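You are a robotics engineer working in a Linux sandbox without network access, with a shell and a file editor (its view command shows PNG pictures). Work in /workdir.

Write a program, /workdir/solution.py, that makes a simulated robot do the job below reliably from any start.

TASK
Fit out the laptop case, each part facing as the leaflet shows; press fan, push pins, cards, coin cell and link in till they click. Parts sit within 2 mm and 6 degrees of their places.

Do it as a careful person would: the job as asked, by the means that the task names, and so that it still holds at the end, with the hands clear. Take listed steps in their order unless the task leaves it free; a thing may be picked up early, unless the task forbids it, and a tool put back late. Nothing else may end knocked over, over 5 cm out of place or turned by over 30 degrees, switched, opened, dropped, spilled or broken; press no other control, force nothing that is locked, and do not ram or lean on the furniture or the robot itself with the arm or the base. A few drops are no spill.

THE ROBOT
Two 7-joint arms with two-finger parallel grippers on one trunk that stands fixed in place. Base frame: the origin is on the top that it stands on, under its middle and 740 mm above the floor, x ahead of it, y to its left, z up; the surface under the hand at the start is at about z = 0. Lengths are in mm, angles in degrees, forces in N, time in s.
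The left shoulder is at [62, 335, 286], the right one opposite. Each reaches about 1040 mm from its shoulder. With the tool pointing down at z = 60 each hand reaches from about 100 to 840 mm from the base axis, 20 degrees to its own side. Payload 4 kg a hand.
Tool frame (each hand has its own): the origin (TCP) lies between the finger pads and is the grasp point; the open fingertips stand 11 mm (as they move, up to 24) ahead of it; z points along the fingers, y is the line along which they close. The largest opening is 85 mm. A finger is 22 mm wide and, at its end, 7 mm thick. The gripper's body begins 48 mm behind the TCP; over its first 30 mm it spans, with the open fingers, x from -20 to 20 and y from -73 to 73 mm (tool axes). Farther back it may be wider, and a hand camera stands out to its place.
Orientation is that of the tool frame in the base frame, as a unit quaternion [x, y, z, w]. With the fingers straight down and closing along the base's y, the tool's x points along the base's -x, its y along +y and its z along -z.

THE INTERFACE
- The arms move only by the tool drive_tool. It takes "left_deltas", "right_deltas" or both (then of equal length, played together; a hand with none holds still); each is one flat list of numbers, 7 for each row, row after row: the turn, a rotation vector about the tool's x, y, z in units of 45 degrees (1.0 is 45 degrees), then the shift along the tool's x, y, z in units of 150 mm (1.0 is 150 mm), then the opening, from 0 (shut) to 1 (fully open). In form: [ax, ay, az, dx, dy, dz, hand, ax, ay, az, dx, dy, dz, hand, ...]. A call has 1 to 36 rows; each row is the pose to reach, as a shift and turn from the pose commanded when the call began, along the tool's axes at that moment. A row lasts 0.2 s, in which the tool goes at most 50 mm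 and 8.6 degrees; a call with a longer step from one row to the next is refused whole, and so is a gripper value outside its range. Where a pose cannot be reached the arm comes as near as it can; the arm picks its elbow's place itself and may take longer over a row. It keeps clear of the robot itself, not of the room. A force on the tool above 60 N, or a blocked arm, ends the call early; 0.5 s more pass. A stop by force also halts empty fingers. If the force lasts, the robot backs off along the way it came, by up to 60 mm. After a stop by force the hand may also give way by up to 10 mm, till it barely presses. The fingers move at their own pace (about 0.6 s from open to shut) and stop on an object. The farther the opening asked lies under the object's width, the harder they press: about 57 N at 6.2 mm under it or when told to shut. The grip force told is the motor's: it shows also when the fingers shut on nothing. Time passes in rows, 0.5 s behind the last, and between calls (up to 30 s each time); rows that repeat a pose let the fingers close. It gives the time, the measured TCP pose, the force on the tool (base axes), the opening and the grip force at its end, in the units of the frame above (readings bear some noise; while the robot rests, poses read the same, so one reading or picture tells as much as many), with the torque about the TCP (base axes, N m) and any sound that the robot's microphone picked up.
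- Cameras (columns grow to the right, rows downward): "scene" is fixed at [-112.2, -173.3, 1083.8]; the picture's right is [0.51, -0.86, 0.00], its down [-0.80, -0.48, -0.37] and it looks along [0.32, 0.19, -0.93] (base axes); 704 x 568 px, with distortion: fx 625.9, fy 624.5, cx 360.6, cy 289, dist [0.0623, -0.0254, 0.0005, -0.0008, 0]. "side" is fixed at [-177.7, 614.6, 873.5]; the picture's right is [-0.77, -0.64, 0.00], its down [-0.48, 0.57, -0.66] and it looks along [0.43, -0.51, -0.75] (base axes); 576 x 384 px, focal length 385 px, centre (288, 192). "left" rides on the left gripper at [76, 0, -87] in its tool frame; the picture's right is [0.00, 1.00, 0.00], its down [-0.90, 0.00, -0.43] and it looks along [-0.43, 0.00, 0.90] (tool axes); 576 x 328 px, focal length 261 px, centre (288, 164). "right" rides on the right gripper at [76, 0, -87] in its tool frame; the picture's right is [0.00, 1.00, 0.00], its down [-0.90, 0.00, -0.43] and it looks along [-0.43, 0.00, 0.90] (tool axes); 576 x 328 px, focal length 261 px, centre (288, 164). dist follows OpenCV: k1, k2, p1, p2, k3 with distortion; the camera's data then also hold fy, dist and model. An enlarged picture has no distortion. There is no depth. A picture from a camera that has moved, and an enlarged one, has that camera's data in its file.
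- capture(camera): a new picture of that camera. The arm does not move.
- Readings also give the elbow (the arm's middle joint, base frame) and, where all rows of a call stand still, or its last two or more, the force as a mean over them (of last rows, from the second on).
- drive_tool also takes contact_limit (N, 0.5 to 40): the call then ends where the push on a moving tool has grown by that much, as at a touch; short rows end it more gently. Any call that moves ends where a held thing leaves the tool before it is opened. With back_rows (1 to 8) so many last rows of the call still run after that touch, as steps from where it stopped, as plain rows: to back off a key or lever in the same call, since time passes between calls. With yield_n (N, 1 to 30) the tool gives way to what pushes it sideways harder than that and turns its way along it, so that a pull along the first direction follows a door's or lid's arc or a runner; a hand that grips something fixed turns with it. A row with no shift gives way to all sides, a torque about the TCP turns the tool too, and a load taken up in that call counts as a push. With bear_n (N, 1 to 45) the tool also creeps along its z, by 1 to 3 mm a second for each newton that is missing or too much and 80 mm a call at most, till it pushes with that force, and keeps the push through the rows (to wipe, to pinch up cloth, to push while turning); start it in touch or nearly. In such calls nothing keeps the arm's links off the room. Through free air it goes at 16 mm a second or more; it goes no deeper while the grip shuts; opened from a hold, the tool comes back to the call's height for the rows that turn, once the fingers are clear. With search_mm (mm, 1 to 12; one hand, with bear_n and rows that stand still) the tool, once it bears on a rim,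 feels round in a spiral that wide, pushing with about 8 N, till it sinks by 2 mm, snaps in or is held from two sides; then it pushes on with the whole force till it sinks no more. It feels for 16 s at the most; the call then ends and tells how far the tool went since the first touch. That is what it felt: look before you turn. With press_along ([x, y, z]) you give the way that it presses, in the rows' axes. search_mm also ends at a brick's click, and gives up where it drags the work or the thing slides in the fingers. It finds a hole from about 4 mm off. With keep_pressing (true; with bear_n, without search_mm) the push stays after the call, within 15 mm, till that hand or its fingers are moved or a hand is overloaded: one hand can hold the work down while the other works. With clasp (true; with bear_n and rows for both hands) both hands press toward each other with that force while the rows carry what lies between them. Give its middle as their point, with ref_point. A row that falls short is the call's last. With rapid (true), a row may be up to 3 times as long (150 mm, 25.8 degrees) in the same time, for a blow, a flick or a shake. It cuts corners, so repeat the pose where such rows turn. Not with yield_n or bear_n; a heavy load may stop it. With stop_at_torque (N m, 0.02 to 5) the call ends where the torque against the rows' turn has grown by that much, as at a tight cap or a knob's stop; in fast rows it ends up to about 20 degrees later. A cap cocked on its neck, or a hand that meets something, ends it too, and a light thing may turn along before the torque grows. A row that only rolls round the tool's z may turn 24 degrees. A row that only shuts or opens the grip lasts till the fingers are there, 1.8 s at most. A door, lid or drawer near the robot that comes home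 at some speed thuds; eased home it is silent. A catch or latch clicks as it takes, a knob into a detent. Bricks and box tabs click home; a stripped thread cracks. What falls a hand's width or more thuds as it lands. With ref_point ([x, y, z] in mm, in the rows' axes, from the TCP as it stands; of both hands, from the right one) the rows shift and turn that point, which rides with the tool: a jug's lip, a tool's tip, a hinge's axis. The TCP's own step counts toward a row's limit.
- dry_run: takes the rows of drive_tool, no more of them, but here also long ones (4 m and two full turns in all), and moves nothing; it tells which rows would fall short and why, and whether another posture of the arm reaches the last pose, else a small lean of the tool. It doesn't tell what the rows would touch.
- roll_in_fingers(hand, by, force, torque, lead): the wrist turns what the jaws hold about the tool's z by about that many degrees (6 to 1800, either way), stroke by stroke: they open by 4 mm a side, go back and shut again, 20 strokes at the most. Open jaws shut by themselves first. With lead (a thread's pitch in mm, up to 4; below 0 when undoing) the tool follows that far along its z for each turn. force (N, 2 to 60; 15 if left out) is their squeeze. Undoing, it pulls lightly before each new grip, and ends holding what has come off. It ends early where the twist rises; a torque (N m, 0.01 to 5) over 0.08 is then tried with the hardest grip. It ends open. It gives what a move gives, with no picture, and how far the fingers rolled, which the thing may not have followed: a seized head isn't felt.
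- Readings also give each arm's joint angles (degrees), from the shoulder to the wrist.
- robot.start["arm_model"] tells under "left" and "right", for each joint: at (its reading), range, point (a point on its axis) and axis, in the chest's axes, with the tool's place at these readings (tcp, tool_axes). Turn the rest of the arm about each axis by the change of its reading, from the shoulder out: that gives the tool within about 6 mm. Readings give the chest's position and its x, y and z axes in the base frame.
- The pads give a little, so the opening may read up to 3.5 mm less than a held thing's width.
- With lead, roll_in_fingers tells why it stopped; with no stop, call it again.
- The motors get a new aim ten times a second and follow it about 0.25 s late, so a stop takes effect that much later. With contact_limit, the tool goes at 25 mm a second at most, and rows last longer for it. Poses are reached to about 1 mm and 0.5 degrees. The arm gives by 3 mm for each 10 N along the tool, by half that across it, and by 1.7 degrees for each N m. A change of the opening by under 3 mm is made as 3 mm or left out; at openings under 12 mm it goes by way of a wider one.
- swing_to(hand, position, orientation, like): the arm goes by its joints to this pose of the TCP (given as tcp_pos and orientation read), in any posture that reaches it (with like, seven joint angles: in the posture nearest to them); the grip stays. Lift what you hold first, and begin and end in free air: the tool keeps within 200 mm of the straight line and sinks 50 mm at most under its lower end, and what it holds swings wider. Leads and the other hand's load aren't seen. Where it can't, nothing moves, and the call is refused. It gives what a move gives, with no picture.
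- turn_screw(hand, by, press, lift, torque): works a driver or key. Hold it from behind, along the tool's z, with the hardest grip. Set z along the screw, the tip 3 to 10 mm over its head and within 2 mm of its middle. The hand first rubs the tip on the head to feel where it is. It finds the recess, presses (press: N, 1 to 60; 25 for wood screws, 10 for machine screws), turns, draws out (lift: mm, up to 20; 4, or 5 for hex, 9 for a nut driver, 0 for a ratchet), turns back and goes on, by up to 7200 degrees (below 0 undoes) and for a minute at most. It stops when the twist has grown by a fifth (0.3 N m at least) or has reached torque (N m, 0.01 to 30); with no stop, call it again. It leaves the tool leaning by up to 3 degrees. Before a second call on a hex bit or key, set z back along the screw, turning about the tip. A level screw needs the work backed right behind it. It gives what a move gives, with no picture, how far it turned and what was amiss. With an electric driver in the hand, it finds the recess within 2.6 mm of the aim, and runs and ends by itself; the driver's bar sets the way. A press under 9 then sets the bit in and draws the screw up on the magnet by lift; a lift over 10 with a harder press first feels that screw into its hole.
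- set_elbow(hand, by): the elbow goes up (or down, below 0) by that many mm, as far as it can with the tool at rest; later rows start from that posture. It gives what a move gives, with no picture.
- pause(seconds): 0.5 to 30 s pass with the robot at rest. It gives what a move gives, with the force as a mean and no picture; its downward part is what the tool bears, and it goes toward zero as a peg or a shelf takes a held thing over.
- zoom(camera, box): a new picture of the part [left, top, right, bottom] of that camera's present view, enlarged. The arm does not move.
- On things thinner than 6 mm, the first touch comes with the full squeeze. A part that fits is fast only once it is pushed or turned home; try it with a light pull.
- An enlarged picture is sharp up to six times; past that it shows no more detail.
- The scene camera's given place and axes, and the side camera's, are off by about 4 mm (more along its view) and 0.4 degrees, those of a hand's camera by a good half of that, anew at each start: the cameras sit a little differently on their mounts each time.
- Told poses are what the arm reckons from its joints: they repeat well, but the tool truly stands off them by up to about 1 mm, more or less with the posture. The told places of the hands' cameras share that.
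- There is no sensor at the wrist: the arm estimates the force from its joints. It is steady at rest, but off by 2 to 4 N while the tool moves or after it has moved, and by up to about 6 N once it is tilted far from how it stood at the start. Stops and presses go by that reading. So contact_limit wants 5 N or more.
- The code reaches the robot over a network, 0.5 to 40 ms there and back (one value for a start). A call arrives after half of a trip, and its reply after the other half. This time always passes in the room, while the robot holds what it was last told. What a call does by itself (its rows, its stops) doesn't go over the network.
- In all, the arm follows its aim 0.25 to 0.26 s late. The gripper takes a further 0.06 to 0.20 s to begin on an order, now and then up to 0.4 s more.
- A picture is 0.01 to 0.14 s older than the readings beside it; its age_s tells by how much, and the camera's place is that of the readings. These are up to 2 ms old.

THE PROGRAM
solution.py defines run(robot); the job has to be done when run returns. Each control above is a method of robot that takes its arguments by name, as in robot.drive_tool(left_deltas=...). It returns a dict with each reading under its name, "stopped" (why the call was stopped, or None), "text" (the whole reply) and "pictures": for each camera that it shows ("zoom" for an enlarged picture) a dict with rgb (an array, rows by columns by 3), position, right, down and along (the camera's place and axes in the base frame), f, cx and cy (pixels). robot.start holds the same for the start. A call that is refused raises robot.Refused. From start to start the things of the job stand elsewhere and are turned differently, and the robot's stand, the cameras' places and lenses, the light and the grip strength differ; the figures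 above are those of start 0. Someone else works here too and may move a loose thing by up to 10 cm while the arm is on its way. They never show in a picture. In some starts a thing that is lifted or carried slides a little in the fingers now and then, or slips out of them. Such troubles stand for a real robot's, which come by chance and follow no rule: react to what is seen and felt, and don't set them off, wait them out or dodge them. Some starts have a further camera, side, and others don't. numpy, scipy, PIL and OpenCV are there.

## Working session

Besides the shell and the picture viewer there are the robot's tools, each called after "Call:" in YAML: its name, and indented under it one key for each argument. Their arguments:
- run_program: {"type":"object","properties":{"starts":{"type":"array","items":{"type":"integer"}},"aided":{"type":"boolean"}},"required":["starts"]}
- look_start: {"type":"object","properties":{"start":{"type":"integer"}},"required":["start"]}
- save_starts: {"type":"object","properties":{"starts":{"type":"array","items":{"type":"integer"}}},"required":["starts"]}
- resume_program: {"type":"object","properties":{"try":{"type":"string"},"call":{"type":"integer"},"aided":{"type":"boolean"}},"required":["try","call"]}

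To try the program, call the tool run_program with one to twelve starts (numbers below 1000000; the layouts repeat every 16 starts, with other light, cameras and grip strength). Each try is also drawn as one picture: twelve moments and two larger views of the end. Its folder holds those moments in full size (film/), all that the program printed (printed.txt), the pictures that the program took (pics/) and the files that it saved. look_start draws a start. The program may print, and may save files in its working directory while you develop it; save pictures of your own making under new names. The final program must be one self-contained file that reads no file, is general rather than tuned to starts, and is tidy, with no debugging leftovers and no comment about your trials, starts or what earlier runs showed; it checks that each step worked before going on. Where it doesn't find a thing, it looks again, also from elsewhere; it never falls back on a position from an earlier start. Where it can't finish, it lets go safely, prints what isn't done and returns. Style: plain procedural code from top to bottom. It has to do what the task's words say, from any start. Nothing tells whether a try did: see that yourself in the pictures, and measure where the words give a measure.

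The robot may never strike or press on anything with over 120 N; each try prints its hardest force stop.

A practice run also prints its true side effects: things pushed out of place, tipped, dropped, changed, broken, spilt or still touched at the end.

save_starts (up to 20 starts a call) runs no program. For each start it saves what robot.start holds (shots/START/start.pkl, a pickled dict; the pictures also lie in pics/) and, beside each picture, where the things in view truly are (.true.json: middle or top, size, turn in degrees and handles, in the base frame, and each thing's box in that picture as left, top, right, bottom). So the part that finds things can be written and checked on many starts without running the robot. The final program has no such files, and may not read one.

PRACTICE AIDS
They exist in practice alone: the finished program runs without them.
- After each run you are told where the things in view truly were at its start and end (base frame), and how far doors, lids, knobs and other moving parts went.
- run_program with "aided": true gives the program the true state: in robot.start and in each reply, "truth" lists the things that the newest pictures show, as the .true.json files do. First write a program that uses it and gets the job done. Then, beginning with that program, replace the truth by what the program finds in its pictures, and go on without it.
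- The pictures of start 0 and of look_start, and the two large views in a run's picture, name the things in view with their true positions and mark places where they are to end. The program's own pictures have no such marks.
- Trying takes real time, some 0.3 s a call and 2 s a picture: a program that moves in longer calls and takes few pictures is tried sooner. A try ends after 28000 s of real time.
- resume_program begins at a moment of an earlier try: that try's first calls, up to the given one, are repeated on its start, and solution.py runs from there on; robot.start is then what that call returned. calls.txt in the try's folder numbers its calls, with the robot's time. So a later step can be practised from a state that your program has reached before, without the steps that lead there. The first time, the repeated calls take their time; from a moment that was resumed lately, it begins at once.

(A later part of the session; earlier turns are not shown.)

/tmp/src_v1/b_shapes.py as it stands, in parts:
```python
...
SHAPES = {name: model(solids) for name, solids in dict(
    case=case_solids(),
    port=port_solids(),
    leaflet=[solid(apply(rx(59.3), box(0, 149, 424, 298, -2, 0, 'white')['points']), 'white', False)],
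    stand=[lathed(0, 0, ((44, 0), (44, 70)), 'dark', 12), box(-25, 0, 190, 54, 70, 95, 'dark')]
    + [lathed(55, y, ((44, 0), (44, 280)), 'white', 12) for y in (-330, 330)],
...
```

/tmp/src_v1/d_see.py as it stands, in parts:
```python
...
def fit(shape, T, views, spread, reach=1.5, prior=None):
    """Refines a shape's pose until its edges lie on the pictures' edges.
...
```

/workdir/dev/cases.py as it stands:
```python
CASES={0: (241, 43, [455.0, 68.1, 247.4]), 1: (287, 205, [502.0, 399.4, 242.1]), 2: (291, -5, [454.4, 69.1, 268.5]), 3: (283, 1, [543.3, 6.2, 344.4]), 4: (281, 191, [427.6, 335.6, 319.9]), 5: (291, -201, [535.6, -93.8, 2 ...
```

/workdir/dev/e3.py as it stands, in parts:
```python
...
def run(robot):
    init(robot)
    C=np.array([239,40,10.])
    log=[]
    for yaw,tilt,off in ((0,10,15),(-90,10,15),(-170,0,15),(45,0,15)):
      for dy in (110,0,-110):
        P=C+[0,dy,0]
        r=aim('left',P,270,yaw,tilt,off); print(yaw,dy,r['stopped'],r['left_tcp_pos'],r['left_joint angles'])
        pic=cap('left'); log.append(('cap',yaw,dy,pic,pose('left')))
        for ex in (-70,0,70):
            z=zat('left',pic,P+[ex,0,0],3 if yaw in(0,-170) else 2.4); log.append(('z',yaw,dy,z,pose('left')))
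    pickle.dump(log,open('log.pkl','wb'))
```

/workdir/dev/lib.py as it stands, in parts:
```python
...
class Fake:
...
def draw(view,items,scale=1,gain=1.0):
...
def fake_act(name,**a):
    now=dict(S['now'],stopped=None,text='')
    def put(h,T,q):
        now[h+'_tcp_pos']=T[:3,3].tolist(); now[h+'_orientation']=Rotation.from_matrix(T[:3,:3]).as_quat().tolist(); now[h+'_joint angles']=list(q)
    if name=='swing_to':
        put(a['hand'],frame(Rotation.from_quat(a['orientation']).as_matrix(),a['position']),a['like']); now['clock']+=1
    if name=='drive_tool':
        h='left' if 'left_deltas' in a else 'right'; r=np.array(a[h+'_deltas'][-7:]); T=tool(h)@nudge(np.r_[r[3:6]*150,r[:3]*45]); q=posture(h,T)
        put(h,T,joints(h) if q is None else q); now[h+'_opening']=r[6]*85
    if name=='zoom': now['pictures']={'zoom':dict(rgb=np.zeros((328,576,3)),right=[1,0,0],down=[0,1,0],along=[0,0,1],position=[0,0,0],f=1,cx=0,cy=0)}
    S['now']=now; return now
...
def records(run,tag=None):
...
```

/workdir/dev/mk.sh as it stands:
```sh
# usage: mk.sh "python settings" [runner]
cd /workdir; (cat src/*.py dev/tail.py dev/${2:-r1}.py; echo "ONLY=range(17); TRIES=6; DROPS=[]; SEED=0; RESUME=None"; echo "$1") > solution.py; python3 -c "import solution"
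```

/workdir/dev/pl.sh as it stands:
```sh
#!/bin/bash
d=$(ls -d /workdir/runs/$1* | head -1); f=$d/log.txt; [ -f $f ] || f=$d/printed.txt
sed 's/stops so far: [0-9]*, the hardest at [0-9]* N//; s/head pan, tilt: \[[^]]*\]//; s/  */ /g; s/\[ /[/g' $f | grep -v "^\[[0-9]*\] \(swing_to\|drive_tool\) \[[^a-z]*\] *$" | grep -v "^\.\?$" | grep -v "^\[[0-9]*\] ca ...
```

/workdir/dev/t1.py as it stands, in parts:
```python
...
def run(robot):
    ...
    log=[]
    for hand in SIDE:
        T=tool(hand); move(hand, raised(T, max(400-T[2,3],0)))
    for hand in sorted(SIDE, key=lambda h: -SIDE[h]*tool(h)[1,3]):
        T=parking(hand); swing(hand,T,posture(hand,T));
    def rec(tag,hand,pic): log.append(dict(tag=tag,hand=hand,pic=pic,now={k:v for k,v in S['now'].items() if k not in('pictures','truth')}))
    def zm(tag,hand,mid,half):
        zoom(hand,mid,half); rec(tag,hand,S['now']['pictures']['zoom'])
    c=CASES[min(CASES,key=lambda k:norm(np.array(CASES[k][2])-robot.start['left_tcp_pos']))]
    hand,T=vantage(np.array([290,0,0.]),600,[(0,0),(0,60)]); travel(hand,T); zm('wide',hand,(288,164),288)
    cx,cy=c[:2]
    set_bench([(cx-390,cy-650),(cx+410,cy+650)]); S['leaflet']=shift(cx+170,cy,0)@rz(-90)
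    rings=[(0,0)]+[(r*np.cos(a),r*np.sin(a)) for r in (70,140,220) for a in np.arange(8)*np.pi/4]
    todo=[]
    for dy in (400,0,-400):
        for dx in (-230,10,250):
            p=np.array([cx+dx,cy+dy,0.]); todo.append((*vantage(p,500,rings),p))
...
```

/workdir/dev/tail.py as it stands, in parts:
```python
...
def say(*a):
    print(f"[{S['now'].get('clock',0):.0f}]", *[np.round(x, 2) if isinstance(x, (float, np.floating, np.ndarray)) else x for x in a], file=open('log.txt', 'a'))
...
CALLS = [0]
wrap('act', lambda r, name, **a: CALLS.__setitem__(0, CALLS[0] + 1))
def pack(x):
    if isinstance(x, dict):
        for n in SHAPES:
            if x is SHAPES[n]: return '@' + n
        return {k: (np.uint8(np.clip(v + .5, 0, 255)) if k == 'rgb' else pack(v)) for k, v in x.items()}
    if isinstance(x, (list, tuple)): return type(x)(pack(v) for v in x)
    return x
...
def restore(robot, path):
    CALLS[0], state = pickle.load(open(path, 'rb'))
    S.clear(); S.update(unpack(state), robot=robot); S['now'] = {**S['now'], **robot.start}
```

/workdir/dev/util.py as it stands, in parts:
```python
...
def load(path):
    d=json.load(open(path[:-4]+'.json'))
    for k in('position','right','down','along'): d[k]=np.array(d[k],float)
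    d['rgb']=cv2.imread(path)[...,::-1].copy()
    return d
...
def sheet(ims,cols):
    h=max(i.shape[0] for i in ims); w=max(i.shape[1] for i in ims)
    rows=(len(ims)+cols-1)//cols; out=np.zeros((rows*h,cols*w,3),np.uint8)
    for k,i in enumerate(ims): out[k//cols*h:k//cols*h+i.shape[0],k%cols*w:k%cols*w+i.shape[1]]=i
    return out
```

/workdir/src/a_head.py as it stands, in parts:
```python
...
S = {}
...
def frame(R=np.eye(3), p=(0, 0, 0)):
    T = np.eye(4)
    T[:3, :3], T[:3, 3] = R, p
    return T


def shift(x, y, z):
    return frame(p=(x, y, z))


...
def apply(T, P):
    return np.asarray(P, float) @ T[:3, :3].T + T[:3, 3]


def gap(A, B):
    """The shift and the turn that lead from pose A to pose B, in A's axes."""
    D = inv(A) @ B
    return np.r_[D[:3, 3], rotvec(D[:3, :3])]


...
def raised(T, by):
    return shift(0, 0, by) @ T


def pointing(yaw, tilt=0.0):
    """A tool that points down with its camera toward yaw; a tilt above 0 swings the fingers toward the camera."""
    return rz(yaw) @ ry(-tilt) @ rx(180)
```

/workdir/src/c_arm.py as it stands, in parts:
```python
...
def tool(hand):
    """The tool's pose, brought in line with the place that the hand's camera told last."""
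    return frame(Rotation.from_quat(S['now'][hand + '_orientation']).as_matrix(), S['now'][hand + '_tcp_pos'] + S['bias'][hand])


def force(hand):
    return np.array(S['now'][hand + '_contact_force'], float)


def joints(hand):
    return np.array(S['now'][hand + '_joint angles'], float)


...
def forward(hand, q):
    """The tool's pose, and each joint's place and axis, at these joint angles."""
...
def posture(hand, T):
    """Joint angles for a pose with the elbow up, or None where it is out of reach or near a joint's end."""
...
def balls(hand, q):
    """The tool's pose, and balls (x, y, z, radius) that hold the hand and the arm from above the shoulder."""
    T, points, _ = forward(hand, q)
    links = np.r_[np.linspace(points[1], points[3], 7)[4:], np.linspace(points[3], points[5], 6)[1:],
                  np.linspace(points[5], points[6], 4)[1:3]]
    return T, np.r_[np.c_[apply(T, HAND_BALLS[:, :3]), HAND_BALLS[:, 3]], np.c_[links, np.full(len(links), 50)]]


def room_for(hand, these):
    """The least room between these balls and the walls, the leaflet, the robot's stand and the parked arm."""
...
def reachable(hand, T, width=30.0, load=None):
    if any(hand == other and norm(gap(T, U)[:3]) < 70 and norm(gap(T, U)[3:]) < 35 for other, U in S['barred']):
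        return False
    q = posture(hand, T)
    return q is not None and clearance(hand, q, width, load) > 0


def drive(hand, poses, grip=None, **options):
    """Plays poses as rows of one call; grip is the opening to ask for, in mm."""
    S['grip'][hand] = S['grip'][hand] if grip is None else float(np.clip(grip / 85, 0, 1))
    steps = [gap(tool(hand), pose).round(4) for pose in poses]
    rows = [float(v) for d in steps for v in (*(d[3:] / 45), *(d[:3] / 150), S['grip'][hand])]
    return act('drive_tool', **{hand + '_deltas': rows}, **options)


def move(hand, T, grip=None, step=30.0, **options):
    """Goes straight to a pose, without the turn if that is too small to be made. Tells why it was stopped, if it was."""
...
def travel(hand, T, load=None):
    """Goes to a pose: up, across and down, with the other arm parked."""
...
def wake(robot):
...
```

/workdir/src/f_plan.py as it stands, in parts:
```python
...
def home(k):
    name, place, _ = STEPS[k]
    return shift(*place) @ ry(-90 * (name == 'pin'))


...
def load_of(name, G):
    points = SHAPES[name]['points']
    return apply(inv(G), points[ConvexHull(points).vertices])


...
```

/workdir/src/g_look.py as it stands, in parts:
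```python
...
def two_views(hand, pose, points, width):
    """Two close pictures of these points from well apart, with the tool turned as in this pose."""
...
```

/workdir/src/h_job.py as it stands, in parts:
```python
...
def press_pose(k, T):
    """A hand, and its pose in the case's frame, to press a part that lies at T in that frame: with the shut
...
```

```bash
cd /workdir; bash dev/pl.sh 017_start0 170 | awk '/====== 7/,/====== 10/' | grep -v seek | head -70; grep STATE runs/017_start0/printed.txt runs/017_start10/printed.txt | awk '{print $1,$3,$5}' | sed 's/runs.//; s/.printed.txt//' | tr '\n' ';'
```

```text
[2112] ====== 7 sink
[2139] locate 158 sink 0.81 [16.3 190.7 2.8] yaw 76 lean 6.6 moved 1 TRUE(6,153,6 yaw 76 tilt 6 z[-6, 18])
[2139] PLAN right tilt 1 cost 1.01 (0, 0, True) rise 0.0 
[2143] lower short -0.02 lat [0.08 0.14] F [0.0, 0.0, -0.4] False
[2146] picked 10.0 32.8
[2155] inhand 159 sink [0.13 0.2 0.04 -0.09 0.36 0.04] [0.59]
[2158] lower short 0.78 lat [0.24 -0.27] F [0.8, -0.5, -0.2] False
[2167] CHECK 163 [0.46 0.71 1.1 ] [0.88 0.83] TRUE(295,146,17 yaw -90 tilt 0 z[11, 24])
[2167] ====== 8 pin
[2188] locate 165 pin 0.9 [393.3 -94.2 6.3] yaw -136 lean 0.1 moved 4 TRUE(391,-96,6 yaw 44 tilt 90 z[0, 11])
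[2188] PLAN left tilt 8 cost 1.21 square rise 0.0 
[2193] lower short -0.22 lat [-0.57 0.48] F [0.3, 0.3, 1.5] False
[2196] picked 10.7 29.1
[2197] act FAILED swing_to was refused: it found no way there; nothing moved
[2197] act FAILED swing_to was refused: it found no way there; nothing moved
[2197] refused left [57.8 39.4 0.3 77.8 8.4 64.6 75.2] -> [79. 57. 0. 94. 40. 97. -161.] [384. -102. 161.] [309. 93. 160.] other [-47.8 -15.9 1.8 92.1 0.4 104. -0.4]
[2197] act FAILED swing_to was refused: it found no way there; nothing moved
[2197] act FAILED swing_to was refused: it found no way there; nothing moved
[2197] refused left [57.8 39.4 0.3 77.8 8.4 64.6 75.2] -> [79. 57. 0. 94. 40. 97. -161.] [384. -102. 161.] [309. 93. 160.] other [-47.8 -15.9 1.8 92.1 0.4 104. -0.4]
[2200] act FAILED swing_to was refused: it found no way there; nothing moved
[2200] act FAILED swing_to was refused: it found no way there; nothing moved
[2200] refused left [57.8 33.5 0.6 56.5 7.5 91.5 79.3] -> [79. 39. 0. 91. 44. 113. -147.] [384. -102. 330.] [309. 93. 330.] other [-47.8 -15.9 1.8 92.1 0.4 104. -0.4]
[2216] inhand 166 pin [-0.3 -0.45 -0.26 -0.05 -1.24 -0.12] [0.75]
[2221] lower short 3.62 lat [-0.51 -0.52] F [1.7, 0.0, 1.5] True
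[2222] inhand 168 pin [-0.17 -0.01 -0.23 -0.02 0.19 -0. ] [0.75]
[2227] lower short 4.09 lat [-0.21 -0.56] F [2.0, 0.6, 1.5] True
[2228] inhand 170 pin [-0.2 0.02 -0.2 -0.02 0.06 0.04] [0.82]
[2233] lower short 4.29 lat [-0.51 -0.33] F [1.1, -0.4, 1.4] True
[2234] failed: the part did not go into its seat
[2248] lower short 0.7 lat [0.15 0.16] F [-0.4, 0.0, 2.5] False
[2273] locate 173 pin 0.82 [60.5 123. 7.5] yaw -45 lean 0.2 moved 2 TRUE(61,122,6 yaw -135 tilt 90 z[0, 11])
[2273] PLAN right tilt 8 cost 1.21 square rise 0.0 
[2277] lower short 0.19 lat [0.23 0.1 ] F [0.9, 0.9, -1.7] False
[2280] picked 10.7 28.7
[2289] inhand 174 pin [-0.1 0.11 -0.5 -0. 0.25 0.01] [0.75]
[2294] lower short 8.87 lat [-0.94 0.48] F [1.3, 1.9, 0.0] True
[2294] inhand 176 pin [-0.97 -0.05 -1.66 -0. -8.95 -0.05] [0.83]
[2296] inhand 178 pin [-0.3 -0.02 -0.13 0.01 -0.05 -0.02] [0.8]
[2299] lower short 3.05 lat [0.16 0.72] F [-0.6, 0.8, 2.7] False
[2300] inhand 180 pin [-0.25 -0.02 -0.18 -0.01 0.09 -0.04] [0.81]
[2301] inhand 182 pin [0.1 0.08 0.08 0.01 -0.18 0.05] [0.75]
[2304] lower short 2.8 lat [0.25 0.2 ] F [0.4, 0.0, 3.4] False
[2305] failed: the part did not go into its seat
[2320] lower short -0.57 lat [0.39 -0.52] F [1.2, 0.7, -1.1] False
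[2324] act FAILED swing_to was refused: it found no way there; nothing moved
[2324] act FAILED swing_to was refused: it found no way there; nothing moved
[2324] refused right [88.4 44. -2.4 92.6 1.7 60.4 -1.5] -> [97. 32. 0. 107. -1. 49. -6.] [60. 89. 64.] [5. 54. 101.] other [-86.6 -16. 2.3 92.2 0.7 103.8 -1. ]
[2324] act FAILED swing_to was refused: it found no way there; nothing moved
[2324] act FAILED swing_to was refused: it found no way there; nothing moved
[2324] refused right [88.4 44. -2.4 92.6 1.7 60.4 -1.5] -> [97. 32. 0. 107. -1. 49. -6.] [60. 89. 64.] [5. 54. 101.] other [-86.6 -16. 2.3 92.2 0.7 103.8 -1. ]
[2328] two_views FAILED the arm fell short
[2328] failed: the arm fell short
[2352] locate 185 pin 0.84 [58.1 70.4 6.2] yaw 88 lean 0.6 moved 2 TRUE(58,72,6 yaw 178 tilt 90 z[-1, 12])
[2371] locate 187 pin 0.76 [382. -426.1 7.8] yaw -123 lean 9.8 moved 4 TRUE(380,-427,6 yaw -66 tilt 100 z[-2, 14])
[2379] locate 189 pin 0.92 [381.5 -425.6 7.6] yaw -123 lean 10.9 moved 1 TRUE(380,-427,6 yaw -66 tilt 100 z[-2, 14])
[2379] PLAN right tilt 11 cost 11.17 0 rise 0.91 ('stage', array([59., 71.]))
[2386] lower short 3.94 lat [0.14 -0.44] F [-0.5, -0.4, -0.6] True
[2386] failed: the fingers met something
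[2394] locate 191 pin 0.91 [381.5 -425.7 8. ] yaw -123 lean 9.7 moved 0 TRUE(380,-427,6 yaw -67 tilt 101 z[-2, 14])
[2394] PLAN right tilt 2 cost 12.12 7 rise 0.0 ('stage', array([59., 71.]))
[2399] lower short 3.33 lat [0.48 -0.43] F [1.8, 0.5, 4.4] False
[2399] failed: the fingers met something
[2407] locate 193 pin 0.76 [381.5 -425.4 7.1] yaw -123 lean 5.0 moved 0 TRUE(380,-427,6 yaw -67 tilt 100 z[-2, 14])
[2407] PLAN right tilt 8 cost 1.34 square rise 0.0 
[2413] lower short 1.96 lat [0.17 -0.54] F [-0.1, 0.2, 4.2] False
[2413] failed: the fingers met something
[2413] GAVE UP 8
[2414] ====== 9 pin
[2420] locate 195 pin 0.91 [381.5 -425.8 8.6] yaw -124 lean 10.7 moved 1 TRUE(380,-427,6 yaw -67 tilt 101 z[-2, 14])
[2420] PLAN right tilt 11 cost 11.13 -7 rise 0.0 ('stage', array([60., 71.]))
017_start0:[125] 0 57;017_start0:[205] 1 88;017_start0:[250] 2 117;017_start0:[284] 3 143;017_start0:[1871] 4 590;017_start0:[2016] 5 668;017_start0:[2052] 6 692;017_start0:[2112] 7 734;017_start0:[2167] 8 763;017_start0:[2414] 9 916;017_start0:[2569] 10 1026;017_start0:[2649] 11 1074;017_start0:[2708] 12 1115;017_start0:[2771] 13 1156;017_start0:[2835] 14 1199;017_start0:[2900] 15 1244;017_start0:[3013] 16 1321;017_start0:[3085] 3 1360;017_start0:[4449] 8 1766;017_start10:[133] 0 57;017_start10:[204] 1 85;017_start10:[247] 2 113;017_start10:[282] 3 138;017_start10:[318] 4 165;017_start10:[377] 5 208;017_start10:[417] 6 233;017_start10:[476] 7 275;017_start10:[521] 8 302;017_start10:[1218] 9 520;017_start10:[2277] 10 836;017_start10:[2365] 11 884;017_start10:[2429] 12 928;017_start10:[2564] 13 1002;017_start10:[2616] 14 1043;017_start10:[2684] 15 1088;017_start10:[2742] 16 1129;017_start10:[2817] 9 1170;
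```

```bash
cd /workdir; cat > /tmp/p1.py <<'E'
exec(open('/workdir/dev/lib.py').read())
wake(Fake(0))
R=records('017_start0',('inhand','case','check'))
R=[r for r in R if 160<=r['n']<=183]
ims=[]
for i,r in enumerate(R):
    if r['tag']=='check':
        print('check',r['n'],gap(home(7),r['r'][1])); sinkT=r['r'][1]
    if r['tag']=='case' and R[i-1]['tag']=='inhand' and R[i-1]['name']=='pin':
        v=r['views'][0]; case=r['r']; G=R[i-1]['r']; pin=v['tool']@inv(G)
        print(r['n'],'case vs nominal',gap(r['case'],case),'f',v['f'],'pin in case',(inv(case)@pin)[:3,3],'eye',apply(inv(case),v['T'][:3,3]))
        T,sh=fit(SHAPES['sink'],case@sinkT,[v],(2,2,.3,.1,.1,.3),2)
        print('   sink',gap(case@sinkT,T),sh, fit(SHAPES['case'],case,[v],[1e-3]*6,.3)[1])
        ims.append(draw(v,[(SHAPES['case'],case),(SHAPES['sink'],case@sinkT),(SHAPES['pin'],pin)],1,1.3)[...,::-1])
cv2.imwrite('/tmp/a.png',sheet(ims[:8],2))
E
python3 /tmp/p1.py
```

```text
check 163 [-0.3   0.21  0.53 -0.04  1.1   0.01]
167 case vs nominal [ 0.64  0.61 -0.85 -0.05 -0.01 -0.15] f 599.9 pin in case [-59.03  83.57  31.12] eye [ 15.78  42.23 142.93]
   sink [ 0.13 -0.07 -0.17  0.01 -0.03  0.09] [0.72] [0.77]
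169 case vs nominal [ 0.49  0.79 -0.75 -0.05 -0.01 -0.14] f 615.5 pin in case [-58.26  84.6   30.38] eye [ 15.52  44.45 143.65]
   sink [-0.46 -0.09 -0.04  0.01 -0.01  0.05] [0.68] [0.76]
171 case vs nominal [ 0.65  0.54 -0.58 -0.05  0.01 -0.15] f 610.2 pin in case [-58.19  84.54  30.84] eye [ 16.21  44.7  144.17]
   sink [-0.49 -0.06 -0.09  0.02 -0.02  0.1 ] [0.66] [0.77]
175 case vs nominal [ 0.43  0.1   0.21 -0.02  0.01 -0.11] f 583.8 pin in case [-58.26  84.94  29.79] eye [-81.53   6.05 138.78]
   sink [ 0.14  0.19 -0.15 -0.02  0.   -0.08] [0.7] [0.84]
177 case vs nominal [ 0.38  0.11  0.3  -0.    0.01 -0.09] f 588.1 pin in case [-57.9   85.26  29.98] eye [-82.35   3.82 139.19]
   sink [-0.22  0.16 -0.13 -0.02  0.   -0.08] [0.68] [0.86]
179 case vs nominal [ 0.75  0.3   0.13 -0.02  0.   -0.1 ] f 595.4 pin in case [-57.54  85.19  31.51] eye [-77.14  19.85 152.31]
   sink [-0.38  0.01 -0.14 -0.01  0.   -0.05] [0.71] [0.89]
181 case vs nominal [ 0.69  0.66  0.15 -0.02  0.   -0.09] f 621.4 pin in case [-57.42  83.25  27.8 ] eye [-77.38  19.77 149.87]
   sink [ 0.21 -0.19 -0.09 -0.01  0.   -0.05] [0.76] [0.93]
183 case vs nominal [ 0.62  0.33  0.1  -0.02  0.   -0.08] f 604.6 pin in case [-57.95  84.55  30.96] eye [-77.8   21.1  152.93]
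   sink [ 0.29 -0.14 -0.1  -0.01  0.   -0.05] [0.7] [0.9]
```

View /tmp/a.png

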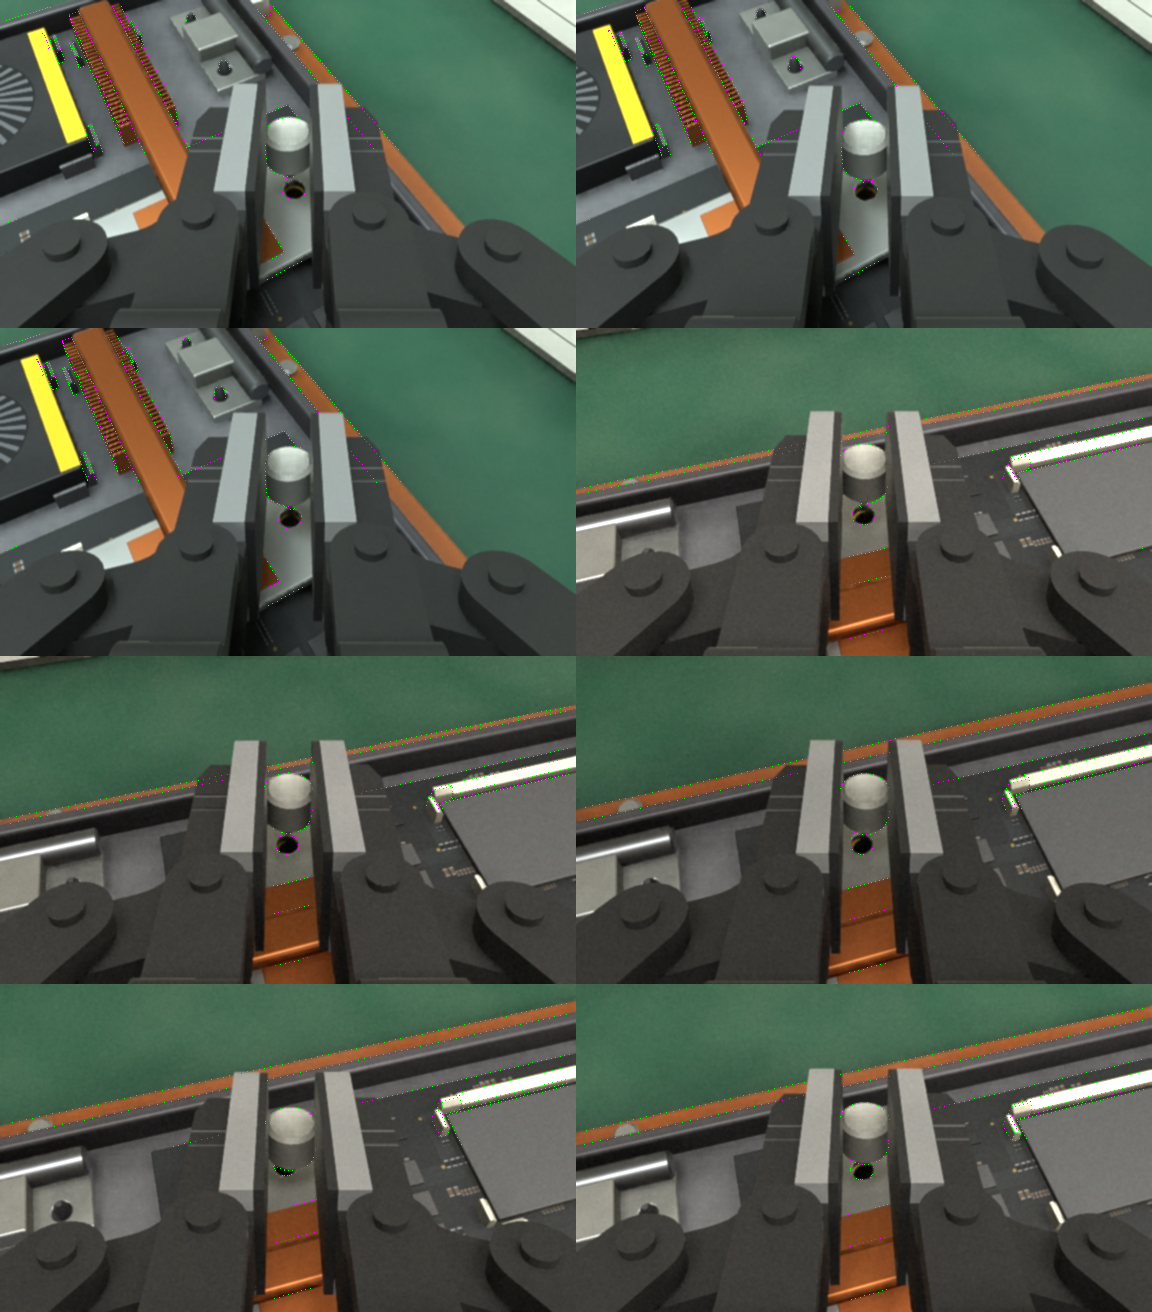

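```bash
cd /workdir; sed -n 318,335p runs/017_start10/calls.txt; grep -a "^\[576\]" runs/017_start10/printed.txt | cut -c1-900; cat > /tmp/p2.py <<'E'
exec(open('/workdir/dev/lib.py').read())
src=open('/workdir/dev/tail.py').read()
exec(src[src.index('def pack('):]); CALLS=[0]
restore(Fake(10),'/workdir/runs/017_start10/state_8.pkl')
R=[r for r in records('017_start10',('inhand','case','locate')) if 66<=r['n']<=72]
for r in R: print(r['tag'],r['n'],[ (v['hand'],v['tool'][:3,3].round(),v['tool'][:3,2].round(2),v['tool'][:3,0].round(2)) for v in r['views']])
r=[r for r in R if r['tag']=='inhand'][0]; A=raised(r['views'][0]['tool'],5); q=posture('left',A); print(q, S['leaflet'][:3,3], S['case'][:3,3])
now=S['now']; now['left_tcp_pos']=A[:3,3]-S['bias']['left']; now['left_orientation']=Rotation.from_matrix(A[:3,:3]).as_quat(); now['left_joint angles']=q; now['left_opening']=14
def act(name,**a):
    print(name,{k:np.round(v,1) if not isinstance(v,str) else v for k,v in a.items() if k in('hand','position','like')}); 
    if name=='swing_to':
        for qq in np.linspace(joints(a['hand']),a['like'],8):
            T,b=balls(a['hand'],qq); print('    ',T[:3,3].round(),T[:3,2].round(2),'low',(b[:,2]-b[:,3]).min().round(),'room',room_for(a['hand'],b).round())
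    return fake_act(name,**a)
S['idle']['left']=False
seat=inv(S['case'])@A@inv(r['r'])
hand,local=press_pose(8,seat); print(hand)
try: two_views(hand,S['case']@local,apply(S['case']@home(8),SHAPES['pin']['points']),30)
except Exception as e: print(repr(e))
E
python3 /tmp/p2.py 2>&1 | head -60
```

```text
318 565.6 s drive_tool
319 565.6 s zoom
320 567.1 s drive_tool
321 568.4 s drive_tool
322 569.9 s drive_tool
323 571.5 s drive_tool
324 572.5 s drive_tool
325 575.6 s swing_to
326 577.0 s drive_tool
327 581.5 s swing_to
328 585.5 s swing_to
329 590.2 s swing_to
330 594.9 s swing_to
331 596.6 s drive_tool
332 596.6 s zoom
333 598.0 s drive_tool
334 598.0 s zoom
335 601.5 s swing_to
[576] swing_to  [ 247.28 -364.25  456.2 ] [-1.2, 0.3, 1.1] head pan, tilt: [25.9, 67.6] | stopped (left hand): the force on the tool passed its limit at 64 N (the readings are from after the stop); the commanded pose is now the measured one
[576] two_views FAILED stopped on the way
[576] check FAILED stopped on the way
[576] failed: stopped on the way
locate 67 [('left', array([   3., -184.,  113.]), array([-0.1 , -0.08, -0.99]), array([ 0.78,  0.62, -0.13])), ('left', array([  55., -142.,   83.]), array([-0.1 , -0.09, -0.99]), array([ 0.78,  0.62, -0.13]))]
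inhand 68 [('left', array([314., 276.,  46.]), array([ 0.25, -0.93, -0.26]), array([ 0.07, -0.25,  0.97]))]
case 69 [('left', array([314., 276.,  46.]), array([ 0.25, -0.93, -0.26]), array([ 0.07, -0.25,  0.97]))]
locate 71 [('left', array([ 210., -223.,   97.]), array([-0.82,  0.  , -0.57]), array([-0.57, -0.  ,  0.82])), ('left', array([ 145., -222.,   68.]), array([-0.82,  0.  , -0.57]), array([-0.57, -0.  ,  0.82]))]
[ -53.26   70.47    0.    128.75  -57.75   63.95 -163.47] [428.9  229.53  -0.  ] [233.96 199.13  -0.  ]
left
drive_tool {}
swing_to {'hand': 'left', 'position': array([252.1, 283.1,  68. ]), 'like': array([-21.9,  40.4,   0. , 128.4, -27.9,  51.7,  -7.3])}
     [314. 276. 100.] [ 0.25 -0.93 -0.26] low 90.0 room 94.0
     [297. 265.  95.] [ 0.12 -0.94 -0.32] low 69.0 room 104.0
     [281. 260.  90.] [-0.   -0.92 -0.39] low 52.0 room 69.0
     [268. 259.  85.] [-0.12 -0.88 -0.46] low 44.0 room 51.0
     [257. 262.  79.] [-0.21 -0.82 -0.53] low 45.0 room 61.0
     [251. 267.  74.] [-0.29 -0.74 -0.6 ] low 55.0 room 96.0
     [249. 275.  70.] [-0.35 -0.65 -0.68] low 46.0 room 87.0
     [252. 283.  68.] [-0.38 -0.55 -0.74] low 51.0 room 86.0
swing_to {'hand': 'left', 'position': array([379.9, 276.6, 122.7]), 'like': array([  9.5,  18.9,   0. , 124.3,   0. ,  36.8, 153.2])}
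     [252. 283.  68.] [-0.38 -0.55 -0.74] low 51.0 room 86.0
     [260. 291.  67.] [-0.39 -0.45 -0.81] low 67.0 room 62.0
     [273. 298.  69.] [-0.37 -0.34 -0.86] low 75.0 room 58.0
     [289. 302.  73.] [-0.33 -0.25 -0.91] low 82.0 room 76.0
     [310. 302.  81.] [-0.27 -0.16 -0.95] low 96.0 room 79.0
     [332. 298.  91.] [-0.2  -0.09 -0.98] low 115.0 room 72.0
     [356. 289. 105.] [-0.1  -0.03 -0.99] low 136.0 room 78.0
     [380. 275. 123.] [ 0.  0. -1.] low 157.0 room 94.0
drive_tool {}
zoom {}
drive_tool {}
zoom {}
```

```bash
cd /workdir; cat > dev/e8.py <<'E'
def run(robot):
    restore(robot, '/workdir/runs/017_start10/state_8.pkl')
    h='left'; S['grip'][h]=14/85; S['idle'][h]=False
    try:
        say('start', tool(h)[:3,3], joints(h), forward(h,joints(h))[0][:3,3])
        q0=joints(h); q1=np.array([-21.9,40.4,0,128.4,-27.9,51.7,-7.3])
        for k in range(1,9):
            like=q0+(q1-q0)*k/8; T=forward(h,like)[0]
            act('swing_to', hand=h, position=T[:3,3].tolist(), like=like.tolist(), orientation=Rotation.from_matrix(T[:3,:3]).as_quat().tolist())
            say(k, T[:3,3].round(), tool(h)[:3,3].round(), joints(h), force(h), S['now']['stopped'])
            if k in (2,3,4,5,7):
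                act('capture',camera='scene')
                try: act('capture',camera='side')
                except Failed: pass
            if S['now']['stopped']: break
        # landing accuracy
        rng=np.random.default_rng(1)
        for trial in range(6):
            T=shift(330+rng.uniform(-80,20),rng.uniform(50,420),70)@pointing(rng.choice([0,90,-90]),0)
            if not reachable(h,T): continue
            travel(h,T); say('arrive',(tool(h)-T)[:3,3])
            goal=shift(*rng.uniform(-1.5,1.5,2),-12)@T
            move(h,raised(goal,9)); say('  9:',(tool(h)-raised(goal,9))[:3,3])
            for z in (6,5,4):
                drive(h,[frame(tool(h)[:3,:3],raised(goal,z)[:3,3])]*2); say('  %d:'%z,(tool(h)-raised(goal,z))[:3,3])
            for n in range(3):
                drive(h,[frame(tool(h)[:3,:3],raised(goal,4)[:3,3])]*2); say('  again:',(tool(h)-raised(goal,4))[:3,3])
            move(h,frame(tool(h)[:3,:3],goal[:3,3]),step=2.5,contact_limit=7); say('  land:',(tool(h)-goal)[:3,3])
            drive(h,[frame(tool(h)[:3,:3],goal[:3,3])]*2); say('  again:',(tool(h)-goal)[:3,3])
        # cartesian carry
        A=shift(330,450,70)@pointing(0); travel(h,A)
        for B in (shift(250,100,70)@pointing(120), shift(450,600,70)@pointing(-20,15), shift(250,250,70)@pointing(-130), shift(330,-150,70)@pointing(-30), A):
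            qa,qb=posture(h,tool(h)),posture(h,B)
            if qb is None: say('none'); continue
            path=[forward(h,q)[0] for q in np.linspace(qa,qb,34)[1:]]
            path=[raised(P,70-P[2,3]) for P in path[:-1]]+[B,B]
            t=S['now']['clock']; drive(h,path)
            say('carry',S['now']['clock']-t,gap(B,tool(h)),joints(h),qb.round(),S['now']['stopped'])
    except Exception: say(traceback.format_exc())
E
bash dev/mk.sh "" e8
```

```text
(no output)
```

Call:
resume_program:
  try: "017_start10"
  call: 324

```text
start 10: the program ran to its end; ended at 647 s after 55 calls; force stops 0; side effects: none; picture: runs/018_start10/film.png
truly, at the start (base frame, mm): blue touchpad board middle [432.0, -144.0, 15.0], turned -104.0 degrees; long battery pack middle [352.0, 562.0, 16.0], turned -99.0 degrees; laptop speaker middle [173.0, 683.0, 18.0], turned -99.0 degrees; lid hinge middle [177.0, 530.0, 18.0], turned -99.0 degrees; laptop speaker middle [164.0, 628.0, 18.0], turned -99.0 degrees; lid hinge middle [123.0, 539.0, 18.0], turned -99.0 degrees; copper heat sink middle [507.0, 533.0, 6.0], turned 81.0 degrees; green port board middle [377.0, -268.0, 17.0], turned -104.0 degrees; cooling fan middle [253.0, 500.0, 18.0], turned -99.0 degrees; push pin middle [129.0, -221.0, 7.0], turned 133.0 degrees; green memory module middle [368.0, -119.0, 15.0], turned -104.0 degrees; green memory module middle [306.0, -103.0, 15.0], turned 76.0 degrees; red storage card middle [244.0, -93.0, 15.0], turned -104.0 degrees; coin cell middle [280.0, -257.0, 15.0], turned -104.0 degrees; radio card middle [296.0, -197.0, 15.0], turned -104.0 degrees; orange link connector middle [230.0, -211.0, 16.0], turned -104.0 degrees
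truly, at the end (base frame, mm): blue touchpad board middle [168.0, 201.0, 13.0], turned -90.0 degrees; long battery pack middle [352.0, 562.0, 16.0], turned -99.0 degrees; laptop speaker middle [168.0, 334.0, 16.0], turned -90.0 degrees; lid hinge middle [326.0, 323.0, 16.0], turned -90.0 degrees; laptop speaker middle [169.0, 66.0, 16.0], turned -90.0 degrees; lid hinge middle [326.0, 79.0, 16.0], turned -90.0 degrees; copper heat sink middle [294.0, 297.0, 17.0], turned -90.0 degrees; green port board middle [263.0, 75.0, 17.0], turned -90.0 degrees; cooling fan middle [253.0, 324.0, 16.0], turned -90.0 degrees; green memory module middle [330.0, -320.0, 15.0], turned -150.0 degrees; green memory module middle [296.0, -269.0, 15.0], turned 34.0 degrees; red storage card middle [257.0, -224.0, 15.0], turned -147.0 degrees; coin cell middle [187.0, -368.0, 15.0], turned -145.0 degrees; radio card middle [238.0, -331.0, 15.0], turned -143.0 degrees; orange link connector middle [177.0, -301.0, 16.0], turned -145.0 degrees; parts board middle [245.0, 578.0, 8.0], turned -99.0 degrees
```

```bash
cd /workdir; cat runs/018_start10/log.txt | cut -c1-220; ls runs/018_start10/pics | tail -20
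```

```text
[572] start [311.75 276.54  65.18] [-84.1  79.4 -38.1 129.2 -21.7  35.8 153. ] [311.81 277.21  65.39]
[574] 1 [289. 268.  53.] [289. 268.  52.] [-77.   75.1 -34.3 129.  -20.8  37.5 130.8] [-0.7  0.3 -1.6] None
[576] 2 [270. 266.  44.] [271. 265.  46.] [-69.1  69.4 -30.  129.2 -21.9  39.2 111. ] [4.4 0.  7.6] None
[576] capture  [ 247.08 -364.35  456.1 ] [-1.2, 0.2, 1.3] taken
[576] capture  [ 247.08 -364.35  456.1 ] [-1.2, 0.2, 1.3] taken
[578] 3 [255. 268.  39.] [256. 267.  43.] [-60.3  62.8 -24.5 129.8 -24.   41.   92.5] [ 2.7 -0.5 16.3] None
[578] capture  [ 247.08 -364.45  456.1 ] [-1.3, 0.1, 1.3] taken
[578] capture  [ 247.08 -364.45  456.1 ] [-1.3, 0.1, 1.3] taken
[580] 4 [245. 273.  38.] [248. 272.  40.] [-52.9  59.3 -19.8 128.7 -24.5  43.8  72. ] [ 6.1 -3.1  7.4] None
[580] capture  [ 247.08 -364.35  456.1 ] [-1.3, 0.1, 1.3] taken
[580] capture  [ 247.08 -364.35  456.1 ] [-1.3, 0.1, 1.3] taken
[581] 5 [241. 278.  40.] [241. 277.  40.] [-45.7  55.2 -14.8 128.6 -25.   45.9  52.5] [ 0.7 -2.5 -0.3] None
[581] capture  [ 247.18 -364.35  456.1 ] [-1.2, 0.1, 1.4] taken
[581] capture  [ 247.18 -364.35  456.1 ] [-1.2, 0.1, 1.4] taken
[583] 6 [241. 282.  46.] [241. 282.  46.] [-37.2  50.   -9.2 128.7 -26.7  47.8  33.3] [-0.6  0.2 -1.5] None
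[585] 7 [245. 285.  56.] [245. 284.  55.] [-29.1  45.3  -4.1 128.5 -27.5  50.   13.3] [-1.1  0.3 -1.1] None
[585] capture  [ 247.18 -364.35  456.1 ] [-1.2, 0.2, 1.4] taken
[585] capture  [ 247.18 -364.35  456.1 ] [-1.2, 0.2, 1.4] taken
[587] 8 [252. 283.  68.] [252. 283.  68.] [-21.7  40.3   0.1 128.4 -28.   51.8  -7.2] [-0.4  0.2 -2.2] None
[591] arrive [-0.04 -0.03 -1.22]
[592]   9: [-0.08  0.03  1.18]
[593]   6: [ 0.02 -0.07 -0.22]
[594]   5: [ 0.02  0.03 -0.52]
[595]   4: [0.12 0.03 0.58]
[596]   again: [-0.18  0.03 -0.42]
[597]   again: [-0.08  0.03 -0.42]
[598]   again: [ 0.02 -0.27  0.68]
[599]   land: [ 0.12  0.03 -0.52]
[600]   again: [ 0.32  0.13 -0.42]
[601] arrive [-0.89 -0.31 -0.32]
[602]   9: [ 0.59 -0.26 -0.22]
[603]   6: [0.29 0.24 0.08]
[604]   5: [-0.11  0.14 -0.22]
[604]   4: [ 0.09  0.14 -0.22]
[605]   again: [ 0.19  0.14 -0.22]
[606]   again: [-0.31  0.04  0.28]
[607]   again: [-0.41  0.04  0.28]
[608]   land: [-0.01 -0.46  0.18]
[609]   again: [-0.11  0.34 -0.92]
[613] arrive [-0.17 -1.16 -0.72]
[614]   9: [-0.48  1.03  0.18]
[615]   6: [ 0.62 -0.47  0.08]
[616]   5: [-0.08  0.63 -0.22]
[616]   4: [ 0.52 -0.27 -0.22]
[617]   again: [-0.88  0.23 -0.02]
[618]   again: [ 0.52 -0.27 -0.12]
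[619]   again: [ 0.52 -0.27 -0.12]
[620]   land: [-0.18  0.83  0.58]
[621]   again: [-0.98 -0.47 -0.42]
[625] none
[632] carry 7.4 [ 0.71  0.38 -0.3   0.07  0.04  0.11] [-57.5  38.5 -20.6 107.3  -1.   28.8  62.8] [-43.  36.   0. 108. -26.  31.  85.] None
[632] none
[640] drive_tool  [ 332.65 -150.46   76.28] [2.4, 4.0, 8.6] the left wrist leant on something, up to 7 N
[640] carry 7.3 [ 2.52 -0.92 -6.28 -0.63  0.76 -0.34] [ 58.5  45.6  -3.   82.7   2.6  50.9 -32.5] [ 61.  46.   0.  82.  -0.  51. -31.] None
[647] carry 7.3 [ 0.75 -0.04 -3.08  0.92 -0.23  0.34] [-22.9  23.7   0.5 132.6   1.9  23.5  22.1] [-24.  24.   0. 133.   0.  23.  24.] None
369_scene.json
369_scene.png
370_side.json
370_side.png
372_scene.json
372_scene.png
373_side.json
373_side.png
375_scene.json
375_scene.png
376_side.json
376_side.png
378_scene.json
378_scene.png
379_side.json
379_side.png
382_scene.json
382_scene.png
383_side.json
383_side.png
```

View /workdir/runs/018_start10/film.png

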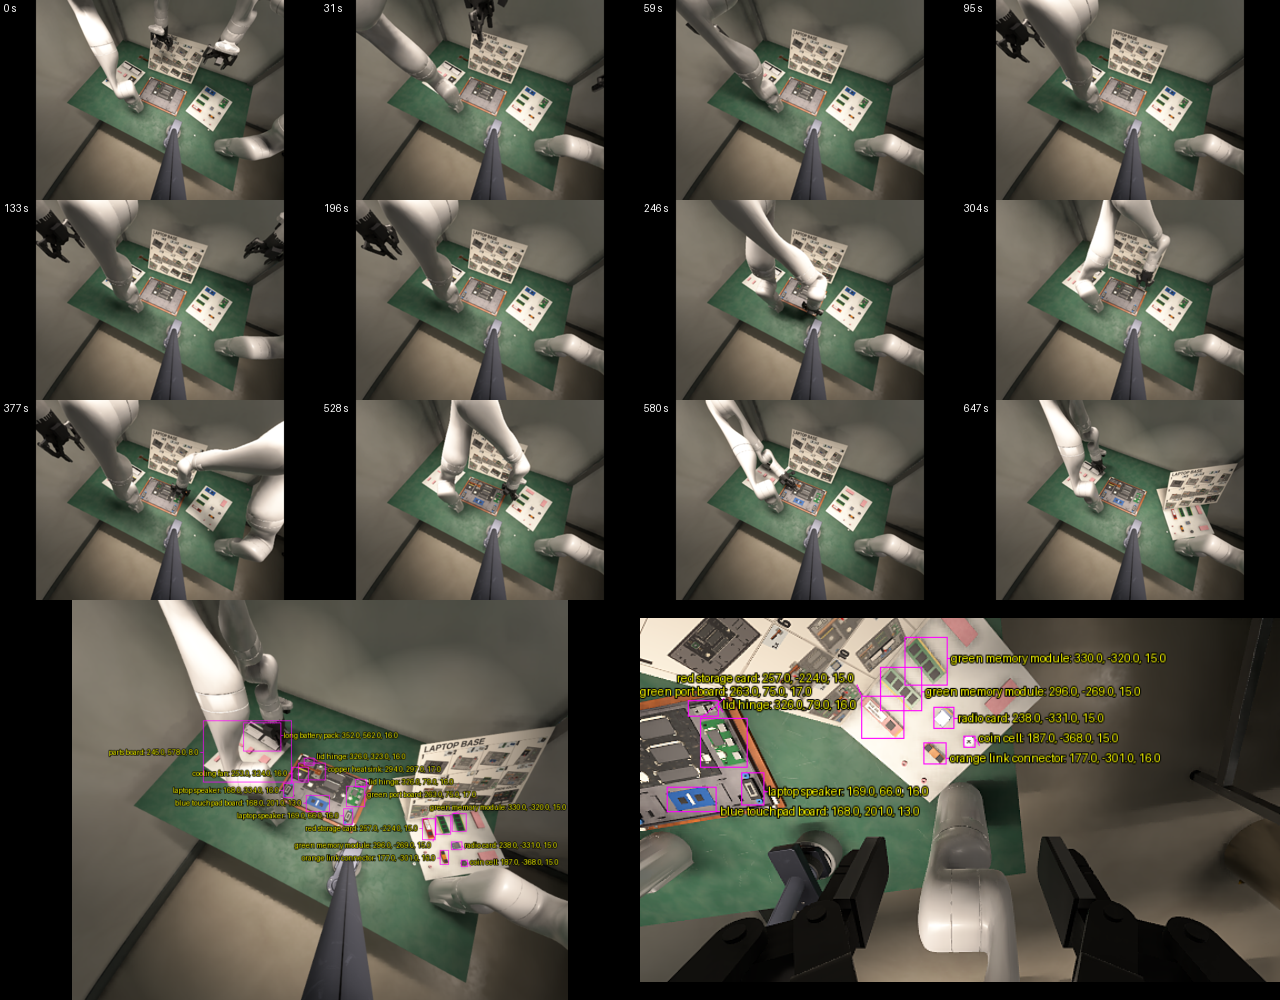

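```bash
cd /workdir; cat runs/018_start10/printed.txt | tail; tail -8 runs/018_start10/calls.txt; bash dev/pl.sh 017_start10 170 | awk '/====== 10/,/====== 12/' | head -30; ls runs/018_start10/film
```

```text
372 619.2 s drive_tool
373 620.3 s drive_tool
374 621.3 s drive_tool
375 623.1 s swing_to
376 624.9 s swing_to
377 632.3 s drive_tool
378 639.6 s drive_tool
379 646.9 s drive_tool
[2277] ====== 10 memory
[2309] locate 195 memory 0.91 [315. -104.1 13.4] yaw 75 lean 0.4 moved 10 TRUE(315,-103,15 yaw 75 tilt 0 z[13, 17])
[2309] PLAN right tilt 0 cost 1.0 (0, 0, True) rise 0.0 
[2313] lower short 0.73 lat [-0.45 0.09] F [0.5, -0.1, -0.3] False
[2316] picked 30.0 15.9
[2328] inhand 196 memory [-0.31 0.11 0.01 0.25 -0.08 -0.02] [0.74]
[2331] lower short -0.11 lat [0.56 0.22] F [-0.1, 1.2, 0.5] False
[2338] CHECK 200 [0.36 1.3 1.25] [0.88 0.93] TRUE(309,182,19 yaw -90 tilt 0 z[17, 20])
[2344] lower short 0.23 lat [0.08 -0.2 ] F [0.5, 1.8, 1.6] True
[2357] drive_tool [308.79 181.3 42.84] [-2.8, -3.9, 36.2] | heard: snap
[2360] press right True [-1 -1 10]@[0.3 0.3 -0.1] [-2 -4 29]@[0.2 0.2 -0.7] [-2 -4 34]@[0.2 0.2 -0.9] [-3 -4 36]@[-0.2 -0.1 -1.5]SNAP
[2365] CHECK 203 [0.16 0.3 1.01] [0.95 0.87] TRUE(309,182,17 yaw -90 tilt 0 z[16, 19])
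[2365] ====== 11 memory
[2380] locate 205 memory 0.94 [376.9 -120.1 14.2] yaw -104 lean 0.8 moved 10 TRUE(377,-119,15 yaw -105 tilt 0 z[13, 17])
[2380] PLAN right tilt 0 cost 0.93 (0, 0, True) rise 0.0 
[2384] lower short -0.08 lat [-0.03 0.45] F [-0.1, 0.8, -0.6] False
[2387] picked 30.0 15.8
[2391] inhand 206 memory [-0.36 0.03 -0.26 0.18 0.96 -0.16] [0.69]
[2394] lower short 0.53 lat [0.24 0.33] F [-1.2, 1.4, -0.7] False
[2402] CHECK 210 [0.37 1.63 1.29] [0.86 0.88] TRUE(264,182,19 yaw -90 tilt 0 z[17, 20])
[2408] lower short 0.22 lat [0.13 0.39] F [-0.5, 3.0, 0.8] False
[2422] drive_tool [262.58 181.62 42.68] [-3.3, -4.2, 40.2] | heard: snap
[2424] press right True [-1 1 9]@[0. 0.9 0. ] [-3 -4 35]@[-0.1 0.9 -0.6] [-4 -4 38]@[-0.1 0.8 -0.7] [-3 -4 40]@[-0.4 0.6 -1.6]SNAP
[2429] CHECK 213 [0.13 -0.18 0.24] [0.95 0.93] TRUE(263,182,17 yaw -90 tilt 0 z[16, 19])
[2429] ====== 12 coin
00_0s.png
01_31s.png
02_59s.png
03_95s.png
04_133s.png
05_196s.png
06_246s.png
07_304s.png
08_377s.png
09_528s.png
10_580s.png
11_647s.png
```

```bash
cd /workdir; sed -n 302,322p runs/017_start10/calls.txt; python3 - <<'E'
import pickle
for k in (0,10,13):
    s=pickle.load(open(f'/workdir/shots/{k}/start.pkl','rb')); print(s['arm_model']['left']['range'])
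E
cat > /tmp/p3.py <<'E'
exec(open('/tmp/p2.py').read().split("R=[r")[0])
R=[r for r in records('017_start10',('inhand','case','locate')) if 66<=r['n']<=72]
A=R[0]['views'][1]['tool']; B=R[1]['views'][0]['tool']
A=raised(A,-25); print(posture('left',A),posture('left',B))
now=S['now']; now['left_tcp_pos']=A[:3,3]-S['bias']['left']; now['left_orientation']=Rotation.from_matrix(A[:3,:3]).as_quat(); now['left_joint angles']=posture('left',A); now['left_opening']=11
def act(name,**a):
    print(name,{k:np.round(v,1) if not isinstance(v,str) else v for k,v in a.items() if k in('hand','position','like')}); 
    return fake_act(name,**a)
S['idle']['right']=True
travel('left',B,load_of('pin',R[1]['r']))
E
python3 /tmp/p3.py
```

```text
302 520.6 s zoom
303 527.7 s swing_to
304 533.3 s swing_to
305 534.8 s drive_tool
306 534.9 s zoom
307 536.2 s drive_tool
308 536.2 s zoom
309 538.2 s drive_tool
310 539.2 s drive_tool
311 540.9 s drive_tool
312 542.4 s drive_tool
313 543.7 s drive_tool
314 546.5 s drive_tool
315 551.9 s swing_to
316 557.4 s swing_to
317 562.9 s swing_to
318 565.6 s drive_tool
319 565.6 s zoom
320 567.1 s drive_tool
321 568.4 s drive_tool
322 569.9 s drive_tool
[[-175.0, 175.0], [-126.0, 126.0], [-175.0, 175.0], [2.0, 145.0], [-175.0, 175.0], [-117.0, 117.0], [-175.0, 175.0]]
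[[-175.0, 175.0], [-126.0, 126.0], [-175.0, 175.0], [2.0, 145.0], [-175.0, 175.0], [-117.0, 117.0], [-175.0, 175.0]]
[[-175.0, 175.0], [-126.0, 126.0], [-175.0, 175.0], [2.0, 145.0], [-175.0, 175.0], [-117.0, 117.0], [-175.0, 175.0]]
[  86.56   38.      0.    105.48  -11.55   32.48 -115.5 ] [ -53.26   71.29    0.    128.31  -57.91   63.74 -163.11]
drive_tool {}
swing_to {'hand': 'left', 'position': array([242. ,  33.7, 270.8]), 'like': array([ 40. ,  19. ,   0. ,  97. , -20.8,  82.5, -30.2])}
swing_to {'hand': 'left', 'position': array([279.8, 174.9, 277.6]), 'like': array([ -6.7,  19.2,   0. , 114.1, -35.2,  88.3,  63.4])}
swing_to {'hand': 'left', 'position': array([313.5, 275.9, 330. ]), 'like': array([-53.3,  19.3,   0. , 131.3, -49.6,  94. , 157. ])}
drive_tool {}
```

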